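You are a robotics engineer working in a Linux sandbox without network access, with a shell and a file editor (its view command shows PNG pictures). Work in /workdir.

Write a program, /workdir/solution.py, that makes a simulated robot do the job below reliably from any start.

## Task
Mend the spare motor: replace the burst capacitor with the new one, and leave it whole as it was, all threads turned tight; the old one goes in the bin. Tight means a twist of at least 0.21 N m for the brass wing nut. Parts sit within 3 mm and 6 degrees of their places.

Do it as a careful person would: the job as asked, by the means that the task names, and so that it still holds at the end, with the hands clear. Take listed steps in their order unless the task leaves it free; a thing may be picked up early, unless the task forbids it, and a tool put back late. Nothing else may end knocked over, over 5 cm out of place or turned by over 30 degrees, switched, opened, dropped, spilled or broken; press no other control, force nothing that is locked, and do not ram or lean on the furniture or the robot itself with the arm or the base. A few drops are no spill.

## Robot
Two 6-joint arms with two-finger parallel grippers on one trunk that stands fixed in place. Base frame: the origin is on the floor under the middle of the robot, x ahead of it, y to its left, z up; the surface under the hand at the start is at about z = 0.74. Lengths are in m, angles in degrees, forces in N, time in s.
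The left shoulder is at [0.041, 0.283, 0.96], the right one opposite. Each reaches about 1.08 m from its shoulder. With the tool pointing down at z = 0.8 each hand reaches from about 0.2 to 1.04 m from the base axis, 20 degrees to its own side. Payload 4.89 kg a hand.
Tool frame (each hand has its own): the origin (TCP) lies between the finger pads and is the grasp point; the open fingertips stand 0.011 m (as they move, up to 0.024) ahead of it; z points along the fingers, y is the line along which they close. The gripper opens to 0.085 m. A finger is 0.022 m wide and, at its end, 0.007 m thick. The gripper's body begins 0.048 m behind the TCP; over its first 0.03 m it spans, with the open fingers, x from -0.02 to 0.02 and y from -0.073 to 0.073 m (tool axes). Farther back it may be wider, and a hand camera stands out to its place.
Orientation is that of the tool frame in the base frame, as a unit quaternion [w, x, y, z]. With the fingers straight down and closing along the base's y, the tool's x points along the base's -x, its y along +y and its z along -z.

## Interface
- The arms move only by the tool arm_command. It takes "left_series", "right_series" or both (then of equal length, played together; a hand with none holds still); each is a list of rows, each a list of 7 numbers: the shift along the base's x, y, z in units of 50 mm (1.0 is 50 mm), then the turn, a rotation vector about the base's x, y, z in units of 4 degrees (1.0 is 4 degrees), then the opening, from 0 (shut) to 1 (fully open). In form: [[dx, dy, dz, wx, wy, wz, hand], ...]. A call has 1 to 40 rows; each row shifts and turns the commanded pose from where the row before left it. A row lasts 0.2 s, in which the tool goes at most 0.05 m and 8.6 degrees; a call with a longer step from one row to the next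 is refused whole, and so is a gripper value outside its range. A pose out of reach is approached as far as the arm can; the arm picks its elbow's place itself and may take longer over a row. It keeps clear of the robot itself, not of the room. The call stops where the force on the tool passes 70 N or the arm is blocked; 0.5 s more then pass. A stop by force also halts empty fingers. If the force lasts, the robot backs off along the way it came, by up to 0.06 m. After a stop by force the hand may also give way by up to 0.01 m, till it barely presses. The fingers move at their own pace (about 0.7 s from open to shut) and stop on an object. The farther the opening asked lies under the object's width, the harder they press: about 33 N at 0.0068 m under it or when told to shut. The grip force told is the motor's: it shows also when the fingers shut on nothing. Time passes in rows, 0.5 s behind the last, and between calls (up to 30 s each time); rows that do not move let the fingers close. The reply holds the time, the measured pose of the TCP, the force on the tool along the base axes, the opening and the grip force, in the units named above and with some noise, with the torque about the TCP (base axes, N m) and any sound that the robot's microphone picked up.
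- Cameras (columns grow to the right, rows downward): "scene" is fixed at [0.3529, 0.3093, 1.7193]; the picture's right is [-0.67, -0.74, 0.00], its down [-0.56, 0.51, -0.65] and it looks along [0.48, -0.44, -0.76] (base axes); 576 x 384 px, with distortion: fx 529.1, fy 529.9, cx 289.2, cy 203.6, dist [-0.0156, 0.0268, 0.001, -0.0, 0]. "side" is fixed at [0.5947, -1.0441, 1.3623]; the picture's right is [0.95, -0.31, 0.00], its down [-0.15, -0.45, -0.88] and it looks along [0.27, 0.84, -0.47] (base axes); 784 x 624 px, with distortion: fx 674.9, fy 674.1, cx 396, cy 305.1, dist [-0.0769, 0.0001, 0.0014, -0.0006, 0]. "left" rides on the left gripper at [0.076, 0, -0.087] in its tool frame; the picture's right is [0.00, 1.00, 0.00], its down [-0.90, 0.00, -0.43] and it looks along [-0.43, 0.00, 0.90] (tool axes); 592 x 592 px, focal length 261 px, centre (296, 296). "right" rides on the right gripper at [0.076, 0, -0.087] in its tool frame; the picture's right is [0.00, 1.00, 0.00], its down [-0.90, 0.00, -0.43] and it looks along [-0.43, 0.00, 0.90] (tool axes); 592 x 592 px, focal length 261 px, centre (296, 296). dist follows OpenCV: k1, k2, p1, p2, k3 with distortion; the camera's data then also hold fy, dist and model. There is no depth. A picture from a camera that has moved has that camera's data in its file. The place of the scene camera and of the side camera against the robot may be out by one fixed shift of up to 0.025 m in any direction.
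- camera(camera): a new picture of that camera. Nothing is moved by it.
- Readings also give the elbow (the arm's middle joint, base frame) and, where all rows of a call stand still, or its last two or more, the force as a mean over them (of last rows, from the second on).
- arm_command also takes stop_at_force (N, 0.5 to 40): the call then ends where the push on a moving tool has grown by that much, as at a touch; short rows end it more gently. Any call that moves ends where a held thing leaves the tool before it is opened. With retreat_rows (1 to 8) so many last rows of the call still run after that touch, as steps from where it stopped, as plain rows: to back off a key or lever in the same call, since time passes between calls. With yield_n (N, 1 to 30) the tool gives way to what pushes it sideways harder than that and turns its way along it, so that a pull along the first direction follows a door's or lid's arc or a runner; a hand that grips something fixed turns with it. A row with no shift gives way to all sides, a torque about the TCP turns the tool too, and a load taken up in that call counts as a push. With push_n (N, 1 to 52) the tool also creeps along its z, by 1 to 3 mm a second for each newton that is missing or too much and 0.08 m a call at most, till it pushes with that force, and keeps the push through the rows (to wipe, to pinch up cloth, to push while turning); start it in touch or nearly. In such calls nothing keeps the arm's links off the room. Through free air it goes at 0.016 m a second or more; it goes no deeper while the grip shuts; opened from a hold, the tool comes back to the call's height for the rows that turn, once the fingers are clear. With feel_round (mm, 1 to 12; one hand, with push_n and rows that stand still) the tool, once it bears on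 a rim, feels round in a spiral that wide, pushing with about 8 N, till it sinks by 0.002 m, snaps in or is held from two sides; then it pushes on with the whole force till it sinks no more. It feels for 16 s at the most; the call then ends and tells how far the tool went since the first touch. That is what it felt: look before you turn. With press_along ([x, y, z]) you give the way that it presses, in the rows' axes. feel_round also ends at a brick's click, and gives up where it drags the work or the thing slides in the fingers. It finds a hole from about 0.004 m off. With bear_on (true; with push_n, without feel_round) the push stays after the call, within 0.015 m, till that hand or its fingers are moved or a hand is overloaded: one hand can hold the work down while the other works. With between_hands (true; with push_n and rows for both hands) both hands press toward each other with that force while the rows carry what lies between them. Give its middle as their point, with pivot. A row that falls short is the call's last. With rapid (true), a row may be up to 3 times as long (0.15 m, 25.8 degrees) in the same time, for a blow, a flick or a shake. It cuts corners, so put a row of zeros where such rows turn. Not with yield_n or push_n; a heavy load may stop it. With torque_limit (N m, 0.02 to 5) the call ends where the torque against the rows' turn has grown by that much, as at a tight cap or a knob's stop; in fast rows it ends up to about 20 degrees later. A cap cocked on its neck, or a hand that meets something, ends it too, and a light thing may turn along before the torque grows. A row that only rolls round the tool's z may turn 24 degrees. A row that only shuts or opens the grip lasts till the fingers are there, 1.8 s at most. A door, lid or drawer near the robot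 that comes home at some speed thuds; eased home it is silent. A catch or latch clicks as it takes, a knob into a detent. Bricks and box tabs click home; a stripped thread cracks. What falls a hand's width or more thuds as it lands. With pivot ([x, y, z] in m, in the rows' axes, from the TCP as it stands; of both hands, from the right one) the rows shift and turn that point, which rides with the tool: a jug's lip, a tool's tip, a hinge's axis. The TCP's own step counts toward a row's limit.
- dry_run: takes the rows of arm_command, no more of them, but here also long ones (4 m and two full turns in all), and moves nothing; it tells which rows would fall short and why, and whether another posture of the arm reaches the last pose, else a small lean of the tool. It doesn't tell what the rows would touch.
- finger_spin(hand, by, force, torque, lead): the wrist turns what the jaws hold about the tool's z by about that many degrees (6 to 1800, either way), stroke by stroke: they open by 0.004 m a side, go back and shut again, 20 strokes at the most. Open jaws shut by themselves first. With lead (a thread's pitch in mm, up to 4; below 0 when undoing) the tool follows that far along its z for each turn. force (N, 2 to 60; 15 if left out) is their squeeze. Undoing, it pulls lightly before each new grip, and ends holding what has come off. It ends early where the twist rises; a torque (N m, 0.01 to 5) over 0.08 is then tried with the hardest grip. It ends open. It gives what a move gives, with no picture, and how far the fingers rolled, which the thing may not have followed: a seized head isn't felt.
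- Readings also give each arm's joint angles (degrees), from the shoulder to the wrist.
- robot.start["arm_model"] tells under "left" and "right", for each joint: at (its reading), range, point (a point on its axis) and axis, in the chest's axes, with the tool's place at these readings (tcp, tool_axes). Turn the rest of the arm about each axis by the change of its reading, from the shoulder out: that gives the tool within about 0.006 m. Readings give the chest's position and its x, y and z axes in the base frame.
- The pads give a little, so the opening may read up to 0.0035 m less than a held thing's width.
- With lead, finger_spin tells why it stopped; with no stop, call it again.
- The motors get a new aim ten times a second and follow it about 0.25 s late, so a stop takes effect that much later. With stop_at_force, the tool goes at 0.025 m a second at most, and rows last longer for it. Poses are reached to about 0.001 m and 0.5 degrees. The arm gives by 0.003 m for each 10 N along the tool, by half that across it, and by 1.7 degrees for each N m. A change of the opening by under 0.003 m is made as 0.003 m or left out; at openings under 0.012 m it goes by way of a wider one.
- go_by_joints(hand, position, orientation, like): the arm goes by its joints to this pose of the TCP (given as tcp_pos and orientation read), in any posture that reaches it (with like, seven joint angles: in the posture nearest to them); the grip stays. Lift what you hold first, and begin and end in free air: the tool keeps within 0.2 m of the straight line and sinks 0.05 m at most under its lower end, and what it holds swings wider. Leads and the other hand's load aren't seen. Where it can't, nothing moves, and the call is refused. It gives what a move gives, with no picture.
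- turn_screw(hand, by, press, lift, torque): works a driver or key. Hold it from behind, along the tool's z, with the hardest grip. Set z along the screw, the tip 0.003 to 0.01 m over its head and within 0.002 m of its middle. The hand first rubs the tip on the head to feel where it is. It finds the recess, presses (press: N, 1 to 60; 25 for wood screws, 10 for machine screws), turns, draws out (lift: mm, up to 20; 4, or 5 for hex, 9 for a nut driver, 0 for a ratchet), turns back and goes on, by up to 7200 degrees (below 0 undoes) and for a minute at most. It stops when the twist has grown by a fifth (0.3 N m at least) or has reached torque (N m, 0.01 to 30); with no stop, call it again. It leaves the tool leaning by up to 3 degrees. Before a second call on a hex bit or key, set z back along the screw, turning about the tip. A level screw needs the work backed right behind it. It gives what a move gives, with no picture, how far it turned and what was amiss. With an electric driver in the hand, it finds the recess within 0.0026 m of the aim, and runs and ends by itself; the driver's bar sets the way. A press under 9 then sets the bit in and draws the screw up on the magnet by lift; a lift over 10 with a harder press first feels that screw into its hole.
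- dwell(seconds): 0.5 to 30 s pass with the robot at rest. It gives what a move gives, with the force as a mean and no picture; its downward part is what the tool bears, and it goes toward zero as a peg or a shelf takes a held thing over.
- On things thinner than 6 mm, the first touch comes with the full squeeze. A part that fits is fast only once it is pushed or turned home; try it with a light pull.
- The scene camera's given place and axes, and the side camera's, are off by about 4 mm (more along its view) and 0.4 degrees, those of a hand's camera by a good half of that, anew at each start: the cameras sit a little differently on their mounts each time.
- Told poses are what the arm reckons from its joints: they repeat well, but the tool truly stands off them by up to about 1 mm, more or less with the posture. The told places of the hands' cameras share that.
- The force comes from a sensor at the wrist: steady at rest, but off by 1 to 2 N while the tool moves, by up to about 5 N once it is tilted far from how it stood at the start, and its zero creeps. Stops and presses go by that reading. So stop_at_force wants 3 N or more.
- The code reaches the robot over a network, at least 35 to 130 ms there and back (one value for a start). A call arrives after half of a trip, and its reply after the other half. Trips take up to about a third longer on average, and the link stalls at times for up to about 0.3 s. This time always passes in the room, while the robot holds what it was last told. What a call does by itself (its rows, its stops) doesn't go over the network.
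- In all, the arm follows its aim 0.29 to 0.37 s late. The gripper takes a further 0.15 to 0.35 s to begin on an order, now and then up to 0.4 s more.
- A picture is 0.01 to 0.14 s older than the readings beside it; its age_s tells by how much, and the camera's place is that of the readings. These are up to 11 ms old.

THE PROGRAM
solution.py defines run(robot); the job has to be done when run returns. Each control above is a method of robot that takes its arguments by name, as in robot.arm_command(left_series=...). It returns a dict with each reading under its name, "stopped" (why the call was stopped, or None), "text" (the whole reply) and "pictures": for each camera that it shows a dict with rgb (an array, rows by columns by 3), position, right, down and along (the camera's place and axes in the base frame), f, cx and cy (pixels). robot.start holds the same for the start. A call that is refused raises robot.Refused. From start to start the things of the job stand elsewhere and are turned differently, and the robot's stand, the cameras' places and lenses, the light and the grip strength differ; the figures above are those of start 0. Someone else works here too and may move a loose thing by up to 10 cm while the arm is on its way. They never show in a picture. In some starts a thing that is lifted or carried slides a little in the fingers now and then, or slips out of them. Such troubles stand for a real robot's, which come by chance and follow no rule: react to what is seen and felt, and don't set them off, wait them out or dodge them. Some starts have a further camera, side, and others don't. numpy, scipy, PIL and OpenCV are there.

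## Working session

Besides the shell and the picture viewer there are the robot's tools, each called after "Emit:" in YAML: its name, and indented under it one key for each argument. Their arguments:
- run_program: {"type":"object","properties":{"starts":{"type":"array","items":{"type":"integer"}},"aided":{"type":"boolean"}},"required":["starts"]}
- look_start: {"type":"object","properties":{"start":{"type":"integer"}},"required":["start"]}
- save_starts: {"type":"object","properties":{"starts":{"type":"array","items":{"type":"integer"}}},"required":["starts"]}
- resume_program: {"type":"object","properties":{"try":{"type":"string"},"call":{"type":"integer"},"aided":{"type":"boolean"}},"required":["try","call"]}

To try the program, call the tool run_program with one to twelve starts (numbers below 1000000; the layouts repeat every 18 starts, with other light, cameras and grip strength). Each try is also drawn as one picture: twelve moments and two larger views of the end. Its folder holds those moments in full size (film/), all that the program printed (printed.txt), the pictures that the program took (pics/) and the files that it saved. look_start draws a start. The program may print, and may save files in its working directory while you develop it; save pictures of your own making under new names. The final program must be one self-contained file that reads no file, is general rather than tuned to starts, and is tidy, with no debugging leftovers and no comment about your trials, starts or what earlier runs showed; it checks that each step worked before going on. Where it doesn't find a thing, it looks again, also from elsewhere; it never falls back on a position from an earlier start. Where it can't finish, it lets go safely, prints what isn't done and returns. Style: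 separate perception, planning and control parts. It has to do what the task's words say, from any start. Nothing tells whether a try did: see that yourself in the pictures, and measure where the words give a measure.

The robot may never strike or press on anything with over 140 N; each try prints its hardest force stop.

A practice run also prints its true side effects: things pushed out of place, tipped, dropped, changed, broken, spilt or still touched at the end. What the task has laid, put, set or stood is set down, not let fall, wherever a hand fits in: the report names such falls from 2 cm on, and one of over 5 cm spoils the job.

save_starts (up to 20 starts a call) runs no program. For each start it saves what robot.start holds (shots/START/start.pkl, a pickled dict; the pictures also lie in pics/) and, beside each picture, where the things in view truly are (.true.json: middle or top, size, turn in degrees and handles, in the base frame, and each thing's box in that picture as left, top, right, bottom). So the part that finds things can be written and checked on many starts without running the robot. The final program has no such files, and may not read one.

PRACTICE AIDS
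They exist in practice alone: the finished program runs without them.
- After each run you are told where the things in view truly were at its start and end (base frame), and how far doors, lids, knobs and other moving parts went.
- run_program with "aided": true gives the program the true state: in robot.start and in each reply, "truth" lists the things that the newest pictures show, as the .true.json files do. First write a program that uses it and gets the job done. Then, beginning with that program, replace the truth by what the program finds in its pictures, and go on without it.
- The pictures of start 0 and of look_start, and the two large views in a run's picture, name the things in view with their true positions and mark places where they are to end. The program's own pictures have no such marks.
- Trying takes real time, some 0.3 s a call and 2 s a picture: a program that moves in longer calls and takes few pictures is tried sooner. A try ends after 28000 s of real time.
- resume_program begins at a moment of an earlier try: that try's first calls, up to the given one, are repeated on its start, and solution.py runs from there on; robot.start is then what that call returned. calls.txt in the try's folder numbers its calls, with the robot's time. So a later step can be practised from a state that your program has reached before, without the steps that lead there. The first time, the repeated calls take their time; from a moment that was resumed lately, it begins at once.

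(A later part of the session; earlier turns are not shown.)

View /workdir/v/scene0.png

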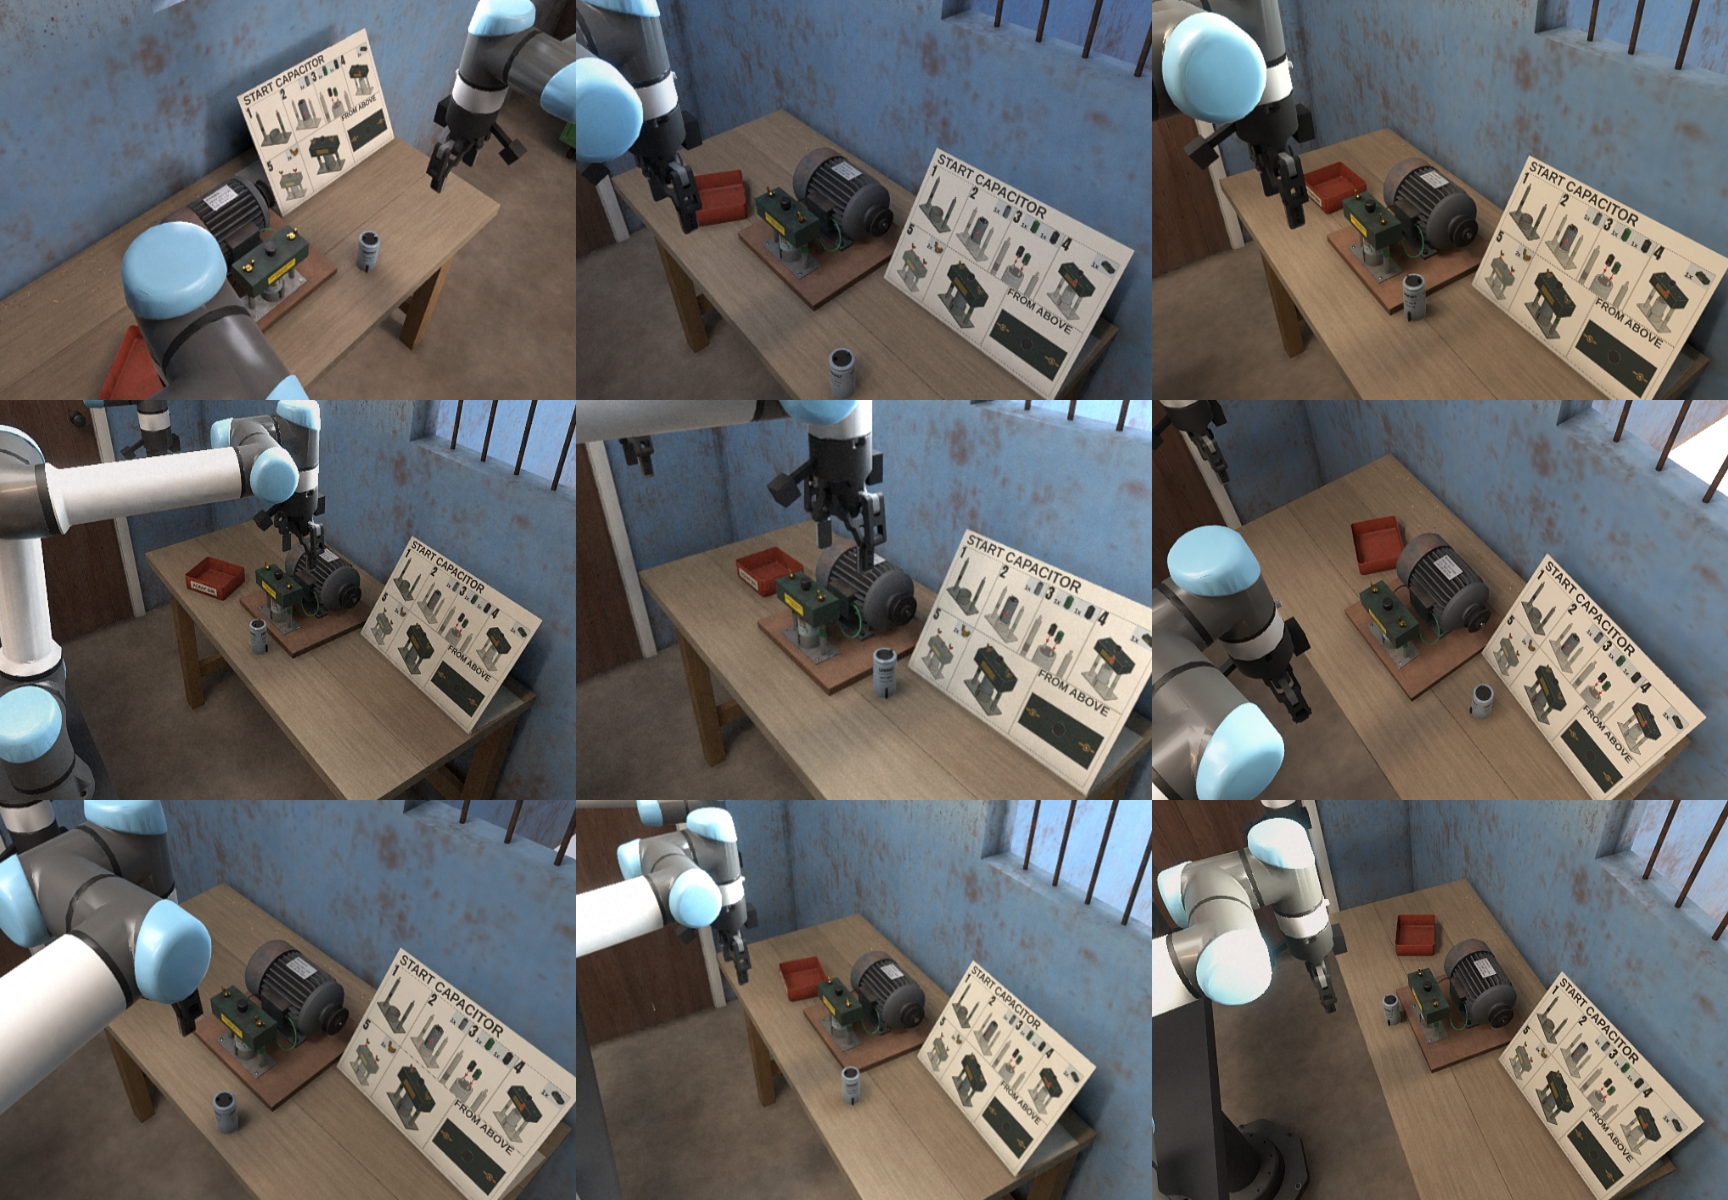

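View /workdir/v/side0.png

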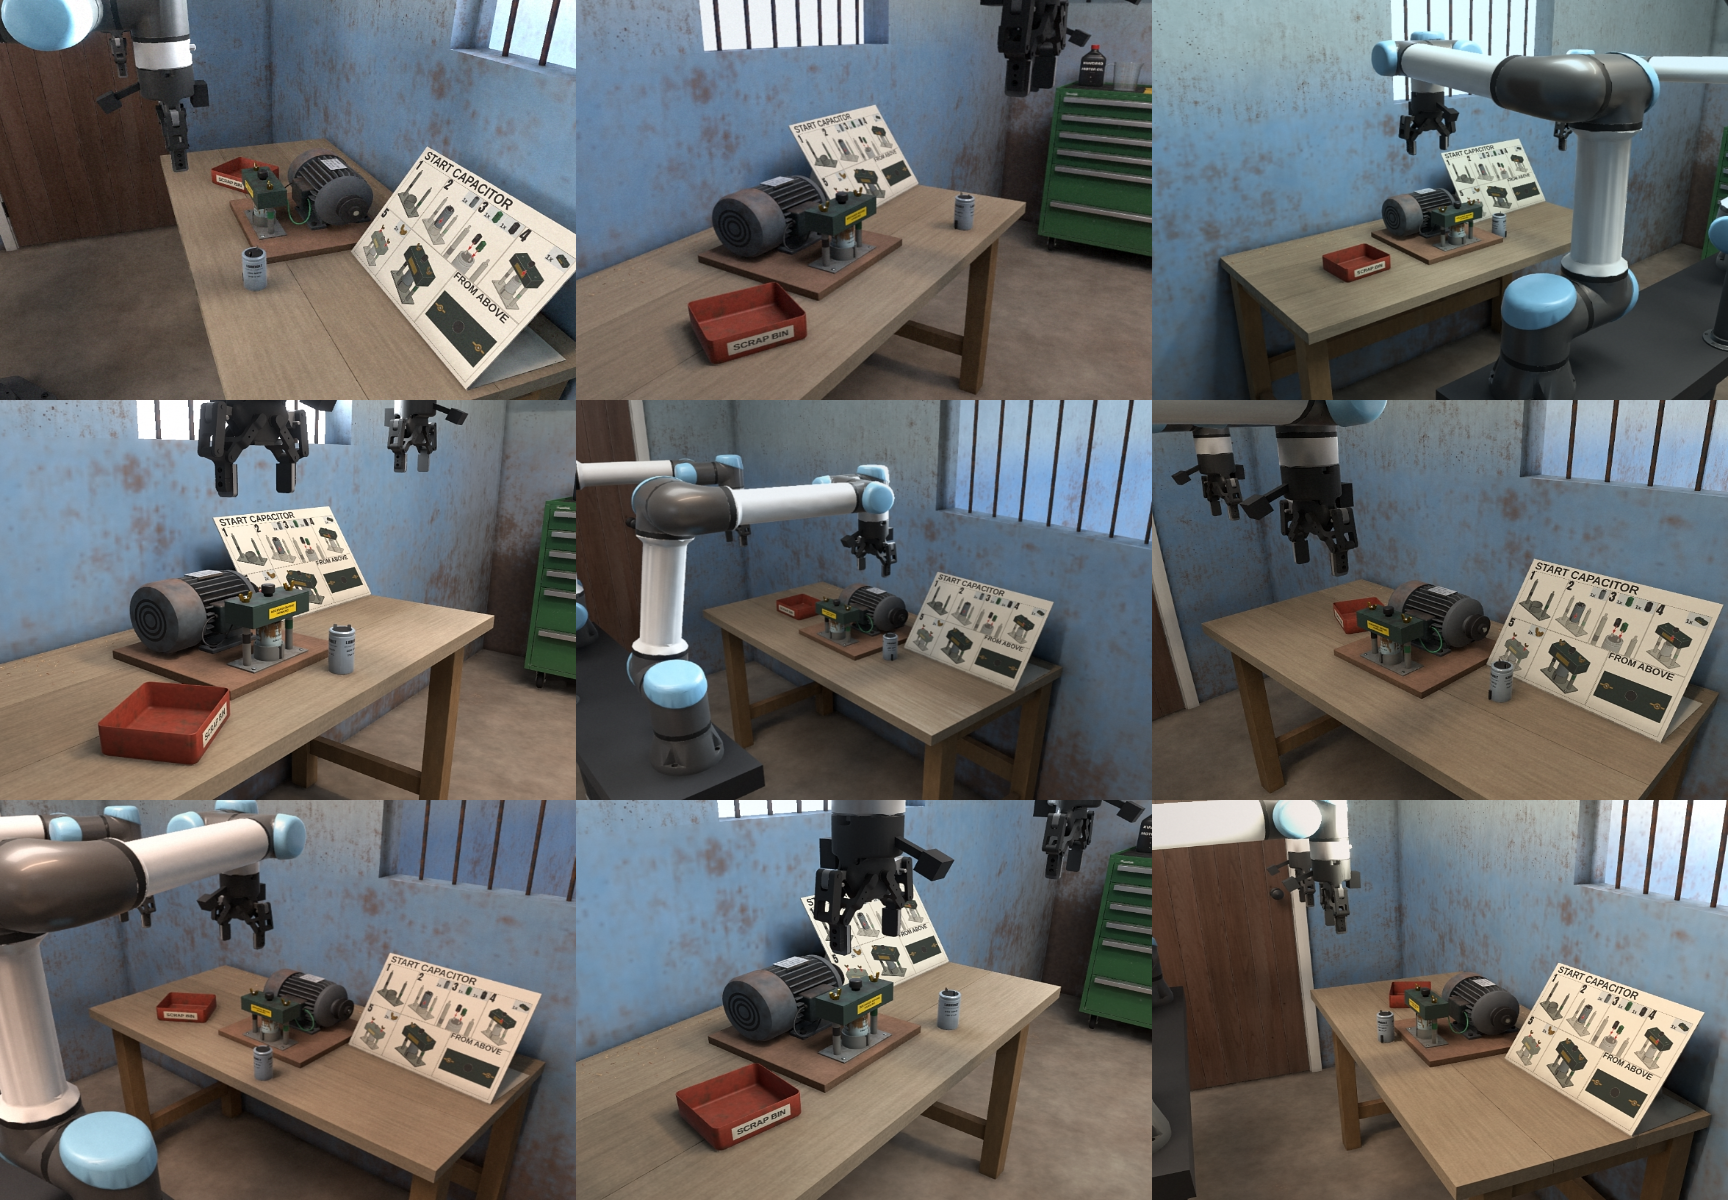

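```bash
cd /workdir; cat > lib.py <<'E'
import numpy as np, cv2, pickle
from scipy.spatial.transform import Rotation as Rot
DOWN=np.array([[-1.,0,0],[0,1,0],[0,0,-1]])
def quat2R(q): return Rot.from_quat([q[1],q[2],q[3],q[0]]).as_matrix()
def Rz(d): return Rot.from_euler('z',d,degrees=True).as_matrix()
def Ry(d): return Rot.from_euler('y',d,degrees=True).as_matrix()
def Rx(d): return Rot.from_euler('x',d,degrees=True).as_matrix()
def down(yaw=0): return Rz(yaw)@DOWN
class Arm:
    def __init__(s,robot,side):
        s.r=robot; s.side=side; s.last=robot.start; s.open=min(1,robot.start[side+'_width']/0.085)
    @property
    def p(s): return np.array(s.last[s.side+'_tcp_pos'])
    @property
    def R(s): return quat2R(s.last[s.side+'_orientation'])
    @property
    def F(s): return np.array(s.last[s.side+'_wrist_force'])
    @property
    def M(s): return np.array(s.last[s.side+'_moment'])
    @property
    def w(s): return s.last[s.side+'_width']
    def log(s,tag):
        R=s.R
        print(f"{tag:14s} t={s.last['time']:.1f} p={np.round(s.p,4)} yaw={np.degrees(np.arctan2(-R[1,0],-R[0,0])):.1f} z={np.round(R[:,2],3)} F={s.F} M={s.M} w={s.w} g={s.last[s.side+'_grip_force']} stop={s.last.get('stopped')}")
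        extra=[l for l in s.last['text'].split('\n') if not l.startswith(('left_','right_','chest','time'))]
        if extra: print('      ',extra)
    def rows(s,rows,tag='rows',**kw):
        s.last=s.r.arm_command(**{s.side+'_series':[list(map(float,r)) for r in rows]},**kw); s.log(tag); return s.last
    def go(s,p=None,R=None,w=None,step=0.04,rest=0,tag='go',**kw):
        if w is not None: s.open=w/0.085
        d=np.zeros(3) if p is None else np.array(p)-s.p
        rv=np.zeros(3) if R is None else Rot.from_matrix(R@s.R.T).as_rotvec(degrees=True)
        n=int(max(1,np.ceil(np.linalg.norm(d)/step),np.ceil(np.linalg.norm(rv)/8)))
        rows=[[*(d/n/0.05),*(rv/n/4),s.open]]*n+[[0]*6+[s.open]]*rest
        while rows:
            s.rows(rows[:40],tag,**kw); rows=rows[40:]
            if s.last['stopped']: break
        return s.last
    def by(s,d,**kw): return s.go(s.p+np.array(d),**kw)
    def grip(s,w,**kw):
        s.open=w/0.085
        return s.rows([[0]*6+[s.open]]*3,'grip',**kw)
    def pic(s,name,cam=None):
        cam=cam or s.side
        r=s.r.camera(camera=cam)
        p=r['pictures'][cam]
        pickle.dump({'pic':p,'tcp':s.p,'R':s.R,'truth':r.get('truth'),'reading':{k:v for k,v in r.items() if k!='pictures'}},open(name+'.pkl','wb'))
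        cv2.imwrite(name+'.png',p['rgb'][:,:,::-1])
        return p
def truth(r,name): return [t for t in r['truth'] if t['name']==name]
CAMP=np.array([0.076,0,-0.087]); CAMA=np.array([-0.43,0,0.903])
def view(target,dist,R):
    return np.array(target)-R@(CAMA*dist)-R@CAMP
E
cat > e1.py <<'E'
def run(robot):
    print(robot.start['truth'])
    a=Arm(robot,'right')
    H=np.array(truth(robot.start,'green terminal hood')[0]['centre'])
    N=np.array(truth(robot.start,'new capacitor')[0]['centre'])
    print([k for k in dir(robot) if not k.startswith('_')])
    # card
    R=Ry(-25)@DOWN
    for i,(dy) in enumerate([-0.3,-0.42,-0.54]):
        a.go([H[0]+0.05,H[1]+dy,1.0],R); print(list(a.last.keys()),list(a.last.get('pictures',{}).keys())); a.pic(f'card{i}')
    a.go([H[0]-0.05,H[1]-0.2,1.05],DOWN)
    a.go([N[0],N[1],0.9],DOWN); a.pic('new0')
    a.go([N[0],N[1],0.87],DOWN); a.pic('new1')
    a.go([N[0],N[1],1.0],DOWN)
    a.go([H[0],H[1],1.0],DOWN); a.pic('hood0')
    a.go([H[0],H[1],0.95],DOWN); a.pic('hood1')
    a.go([H[0]-0.08,H[1],0.95],DOWN); 
    a.go([H[0]-0.08,H[1],0.86],Ry(-35)@DOWN); a.pic('hood2')
    a.go([H[0]-0.08,H[1],0.80],Ry(-35)@DOWN); a.pic('hood3')
    a.go([H[0]-0.1,H[1],1.0],DOWN)
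E
cat lib.py e1.py > solution.py
```

```text
(no output)
```

Emit:
run_program:
  starts: [4]
  aided: true

```text
start 4: the program ran to its end; ended at 22 s after 22 calls; force stops 0; side effects: none; picture: runs/002_start4/film.png
truly, at the start (base frame, m): new capacitor middle [0.8, -0.256, 0.789], turned -29.0 degrees; green terminal hood middle [0.755, -0.05, 0.881], turned -90.0 degrees; brass wing nut middle [0.755, 0.006, 0.9], turned -90.0 degrees; brass wing nut middle [0.755, -0.106, 0.9], turned -90.0 degrees; burst capacitor middle [0.753, -0.05, 0.813], turned -90.0 degrees; scrap tray top [0.838, 0.278, 0.744], turned -89.0 degrees; green motor lead middle [0.81, -0.105, 0.829]; black motor lead middle [0.81, 0.004, 0.829]
truly, at the end (base frame, m): new capacitor middle [0.8, -0.256, 0.789], turned -29.0 degrees; green terminal hood middle [0.755, -0.05, 0.881], turned -90.0 degrees; brass wing nut middle [0.755, 0.006, 0.9], turned -90.0 degrees; brass wing nut middle [0.755, -0.106, 0.9], turned -90.0 degrees; burst capacitor middle [0.753, -0.05, 0.813], turned -90.0 degrees; scrap tray top [0.838, 0.278, 0.744], turned -89.0 degrees; black motor lead middle [0.81, 0.004, 0.829]; green motor lead middle [0.81, -0.105, 0.829]; bin middle [0.838, 0.278, 0.765], turned -89.0 degrees
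 'right_tcp_pos', 'right_orientation', 'right_wrist_force', 'right_moment', 'right_width', 'right_grip_force', 'right_joint angles', 'right_elbow', "right joints allow a turn about the tool's z of", 'chest position', 'chest axes', 'truth', 'pictures'] []
go             t=7.5 p=[ 0.7052 -0.2505  1.0506] yaw=0.1 z=[-0.004 -0.008 -1.   ] F=[ 0.  -0.3  0.3] M=[ 0.05 -0.01  0.  ] w=0.0853 g=0.1 stop=None
       ["right joints allow a turn about the tool's z of: [170.0, -170.0]"]
go             t=9.2 p=[ 0.7998 -0.2552  0.8994] yaw=0.1 z=[-0.002  0.004 -1.   ] F=[ 0.2 -0.2 -0.5] M=[ 0.07  0.02 -0.01] w=0.0853 g=0.0 stop=None
       ["right joints allow a turn about the tool's z of: [170.0, -170.0]"]
go             t=10.1 p=[ 0.8004 -0.2566  0.8703] yaw=0.1 z=[ 0.006  0.004 -1.   ] F=[-0.2 -0.2  0.3] M=[ 0.05 -0.02  0.  ] w=0.0853 g=0.0 stop=None
       ["right joints allow a turn about the tool's z of: [170.0, -170.0]"]
go             t=11.6 p=[ 0.7999 -0.2564  0.9996] yaw=0.1 z=[-0.004 -0.    -1.   ] F=[0.  0.1 0. ] M=[-0.01 -0.02 -0.01] w=0.0853 g=0.0 stop=None
       ["right joints allow a turn about the tool's z of: [170.0, -170.0]"]
go             t=13.6 p=[ 0.7546 -0.0492  1.0006] yaw=-0.3 z=[-0.004 -0.006 -1.   ] F=[0.5 0.  0.1] M=[ 0.02  0.05 -0.01] w=0.0853 g=0.0 stop=None
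       ["right joints allow a turn about the tool's z of: [150.0, -190.0]"]
go             t=14.7 p=[ 0.7554 -0.0511  0.9502] yaw=0.1 z=[ 0.004  0.004 -1.   ] F=[ 0.3 -0.1  0.6] M=[ 0.01  0.04 -0.01] w=0.0853 g=0.1 stop=None
       ["right joints allow a turn about the tool's z of: [150.0, -190.0]"]
go             t=16.0 p=[ 0.6747 -0.0496  0.9495] yaw=0.1 z=[ 0.002 -0.002 -1.   ] F=[ 0.2 -0.2 -0.1] M=[ 0.02  0.02 -0.01] w=0.0853 g=0.1 stop=None
       ["right joints allow a turn about the tool's z of: [150.0, -190.0]"]
go             t=17.6 p=[ 0.6752 -0.0499  0.8601] yaw=-0.4 z=[ 0.572  0.003 -0.82 ] F=[-1.3 -0.3  1.9] M=[-0.02 -0.06  0.02] w=0.0853 g=0.1 stop=None
       ["right joints allow a turn about the tool's z of: [150.0, -190.0]"]
go             t=18.8 p=[ 0.6745 -0.0505  0.8006] yaw=-0.3 z=[ 0.574  0.001 -0.819] F=[-1.5 -0.5  2.3] M=[ 0.   -0.04  0.05] w=0.0853 g=0.0 stop=None
       ["right joints allow a turn about the tool's z of: [150.0, -190.0]"]
go             t=21.5 p=[ 0.6563 -0.0499  0.9988] yaw=0.5 z=[ 0.002 -0.006 -1.   ] F=[-0.1  0.1 -0.4] M=[-0.01 -0.02 -0.01] w=0.0853 g=0.0 stop=None
       ["right joints allow a turn about the tool's z of: [150.0, -190.0]"]
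```

```bash
cd /workdir; ls -R runs/002_start4 | head -60; cat runs/002_start4/calls.txt | head -30; head -c 3000 runs/002_start4/printed.txt
```

```text
runs/002_start4:
calls.txt
card0.pkl
card0.png
card1.pkl
card1.png
card2.pkl
card2.png
film
film.png
hood0.pkl
hood0.png
hood1.pkl
hood1.png
hood2.pkl
hood2.png
hood3.pkl
hood3.png
new0.pkl
new0.png
new1.pkl
new1.png
pics
printed.txt
solution.py

runs/002_start4/film:
00_0s.png
01_0s.png
02_8s.png
03_8s.png
04_8s.png
05_14s.png
06_14s.png
07_19s.png
08_19s.png
09_19s.png
10_22s.png
11_22s.png

runs/002_start4/pics:
000_left.json
000_left.png
000_right.json
000_right.png
000_scene.json
000_scene.png
000_side.json
000_side.png
002_right.json
002_right.png
004_right.json
004_right.png
006_right.json
006_right.png
010_right.json
010_right.png
012_right.json
012_right.png
016_right.json
1 2.0 s arm_command
2 2.1 s camera
3 3.5 s arm_command
4 3.6 s camera
5 4.8 s arm_command
6 4.9 s camera
7 7.5 s arm_command
8 9.2 s arm_command
9 9.3 s camera
10 10.1 s arm_command
11 10.2 s camera
12 11.6 s arm_command
13 13.6 s arm_command
14 13.7 s camera
15 14.7 s arm_command
16 14.8 s camera
17 16.0 s arm_command
18 17.6 s arm_command
19 17.7 s camera
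20 18.8 s arm_command
21 18.8 s camera
22 21.5 s arm_command
[{'name': 'new capacitor', 'centre': [0.8, -0.256, 0.789], 'size': [0.045, 0.049, 0.098], 'yaw': -29.0, 'tilt': 0, 'foot_top_z': [0.74, 0.838]}, {'name': 'green terminal hood', 'centre': [0.755, -0.05, 0.881], 'size': [0.148, 0.064, 0.066], 'yaw': -90.0, 'tilt': 0, 'foot_top_z': [0.848, 0.914]}, {'name': 'brass wing nut', 'centre': [0.755, 0.006, 0.9], 'size': [0.03, 0.013, 0.018], 'yaw': -90.0, 'tilt': 0, 'foot_top_z': [0.891, 0.909]}, {'name': 'brass wing nut', 'centre': [0.755, -0.106, 0.9], 'size': [0.03, 0.013, 0.018], 'yaw': -90.0, 'tilt': 0, 'foot_top_z': [0.891, 0.909]}, {'name': 'burst capacitor', 'centre': [0.753, -0.05, 0.813], 'size': [0.045, 0.049, 0.098], 'yaw': -90.0, 'tilt': 0, 'foot_top_z': [0.764, 0.862]}, {'name': 'scrap tray', 'top': [0.838, 0.278, 0.744], 'size': [0.144, 0.124], 'yaw': -89.0}, {'name': 'green motor lead', 'centre': [0.81, -0.105, 0.829], 'corners': [[0.829, -0.137, 0.808], [0.845, -0.09, 0.84], [0.764, -0.062, 0.86], [0.764, -0.062, 0.86]], 'top_z': 0.86}, {'name': 'black motor lead', 'centre': [0.81, 0.004, 0.829], 'corners': [[0.764, -0.038, 0.86], [0.845, -0.01, 0.84], [0.829, 0.037, 0.808], [0.764, -0.038, 0.86]], 'top_z': 0.86}]
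['Refused', 'start']
go             t=2.0 p=[ 0.8051 -0.349   1.0003] yaw=-0.2 z=[ 0.418  0.002 -0.908] F=[-0.9 -0.2  1.1] M=[-0.01 -0.09  0.01] w=0.0853 g=0.1 stop=None
       ["right joints allow a turn about the tool's z of: [180.0, -170.0]"]
['stopped', 'text', 'time', 'left_tcp_pos', 'left_orientation', 'left_wrist_force', 'left_moment', 'left_width', 'left_grip_force', 'left_joint angles', 'left_elbow', 'right_tcp_pos', 'right_orientation', 'right_wrist_force', 'right_moment', 'right_width', 'right_grip_force', 'right_joint angles', 'right_elbow', "right joints allow a turn about the tool's z of", 'chest position', 'chest axes', 'truth', 'pictures'] []
go             t=3.5 p=[ 0.8052 -0.4706  0.9996] yaw=-0.2 z=[ 0.429  0.003 -0.903] F=[-0.9 -0.4  1.9] M=[ 0.01 -0.04  0.01] w=0.0853 g=0.0 stop=None
       ["right joints allow a turn about the tool's z of: [190.0, -160.0]"]
['stopped', 'text', 'time', 'left_tcp_pos', 'left_orientation', 'left_wrist_force', 'left_moment', 'left_width', 'left_grip_force', 'left_joint angles', 'left_elbow', 'right_tcp_pos', 'right_orientation', 'right_wrist_force', 'right_moment', 'right_width', 'right_grip_force', 'right_joint angles', 'right_elbow', "right joints allow a turn about the tool's z of", 'chest position', 'chest axes', 'truth', 'pictures'] []
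go             t=4.8 p=[ 0.8048 -0.5897  0.9999] yaw=0.2 z=[ 0.424 -0.002 -0.906] F=[-1.2 -0.7  0.8] M=[ 0.04 -0.12  0.03] w=0.0853 g=0.0 stop=None
       ["right joints allow a turn about the tool's z of: [200.0, -150.0]"]
['stopped', 'text', 'time', 'left_tcp_pos', 'left_orientation', 'left_wrist_force', 'left_moment', 'left_width', 'left_grip_force', 'left_joint angles', 'left_elbow', 'right_tcp_pos', 'right_orientation', 'right_wrist_force', 'right_moment', 'right_width', 'right_grip_forc
```

```bash
cd /workdir; cat > mont.py <<'E'
import sys,cv2,numpy as np
# usage: mont.py out cols scale file[:x0,y0,x1,y1] ...
out=sys.argv[1]; cols=int(sys.argv[2]); sc=float(sys.argv[3]); ims=[]
for a in sys.argv[4:]:
    f,_,c=a.partition(':'); im=cv2.imread(f)
    if im is None: print('missing',f); continue
    if c:
        x0,y0,x1,y1=map(int,c.split(',')); im=im[y0:y1,x0:x1]
    im=cv2.resize(im,None,fx=sc,fy=sc,interpolation=cv2.INTER_CUBIC if sc>1 else cv2.INTER_AREA)
    cv2.putText(im,'/'.join(f.split('/')[-2:]),(3,12),0,0.4,(0,255,255),1); ims.append(im)
h=max(i.shape[0] for i in ims); w=max(i.shape[1] for i in ims)
rows=(len(ims)+cols-1)//cols
M=np.zeros((rows*h,cols*w,3),np.uint8)
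for k,i in enumerate(ims): M[k//cols*h:k//cols*h+i.shape[0],k%cols*w:k%cols*w+i.shape[1]]=i
cv2.imwrite(out,M)
E
cd runs/002_start4; python3 ../../mont.py ../../v/a.png 3 1 card0.png card1.png card2.png new0.png new1.png hood0.png hood1.png hood2.png hood3.png
```

```text
(no output)
```

View /workdir/v/a.png

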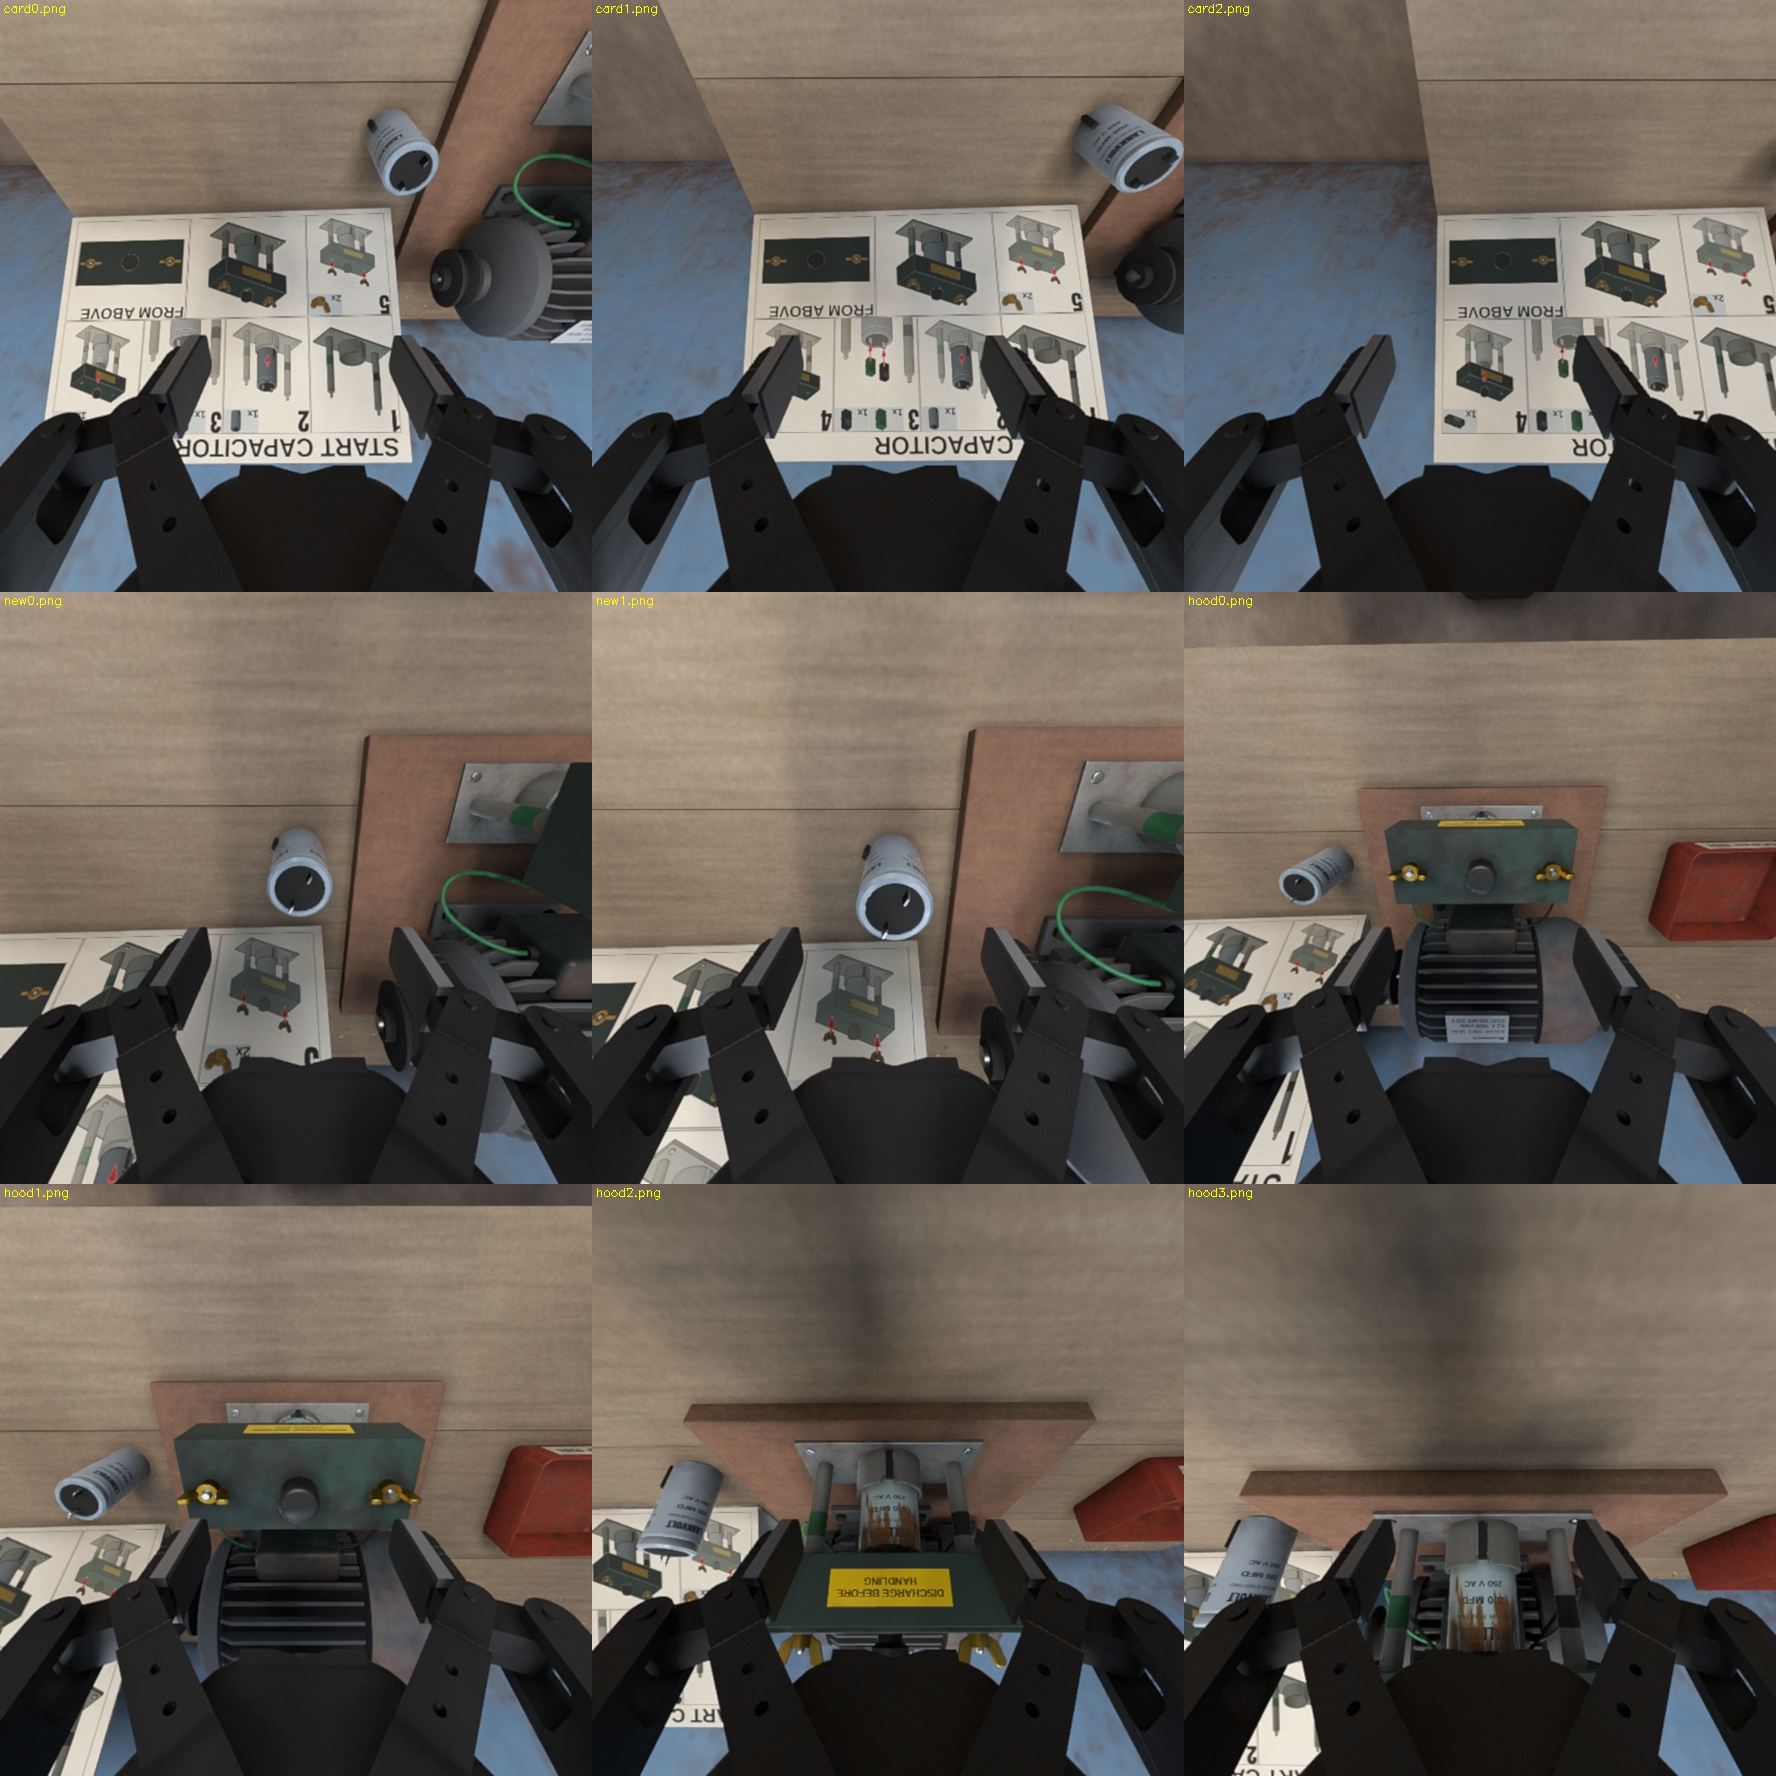

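```bash
cd /workdir/runs/002_start4; python3 -c "
import cv2,numpy as np
a=cv2.imread('card0.png')[190:480,30:430][::-1,::-1]; b=cv2.imread('card1.png')[190:480,120:520][::-1,::-1]
cv2.imwrite('../../v/a.png',cv2.resize(np.vstack([a,b]),None,fx=3.2,fy=3.2,interpolation=cv2.INTER_CUBIC))
"; python3 ../../mont.py ../../v/b.png 2 3 new1.png:200,200,420,420 hood1.png:160,180,440,400 hood2.png:160,220,440,500 hood3.png:160,280,440,500
```

```text
(no output)
```

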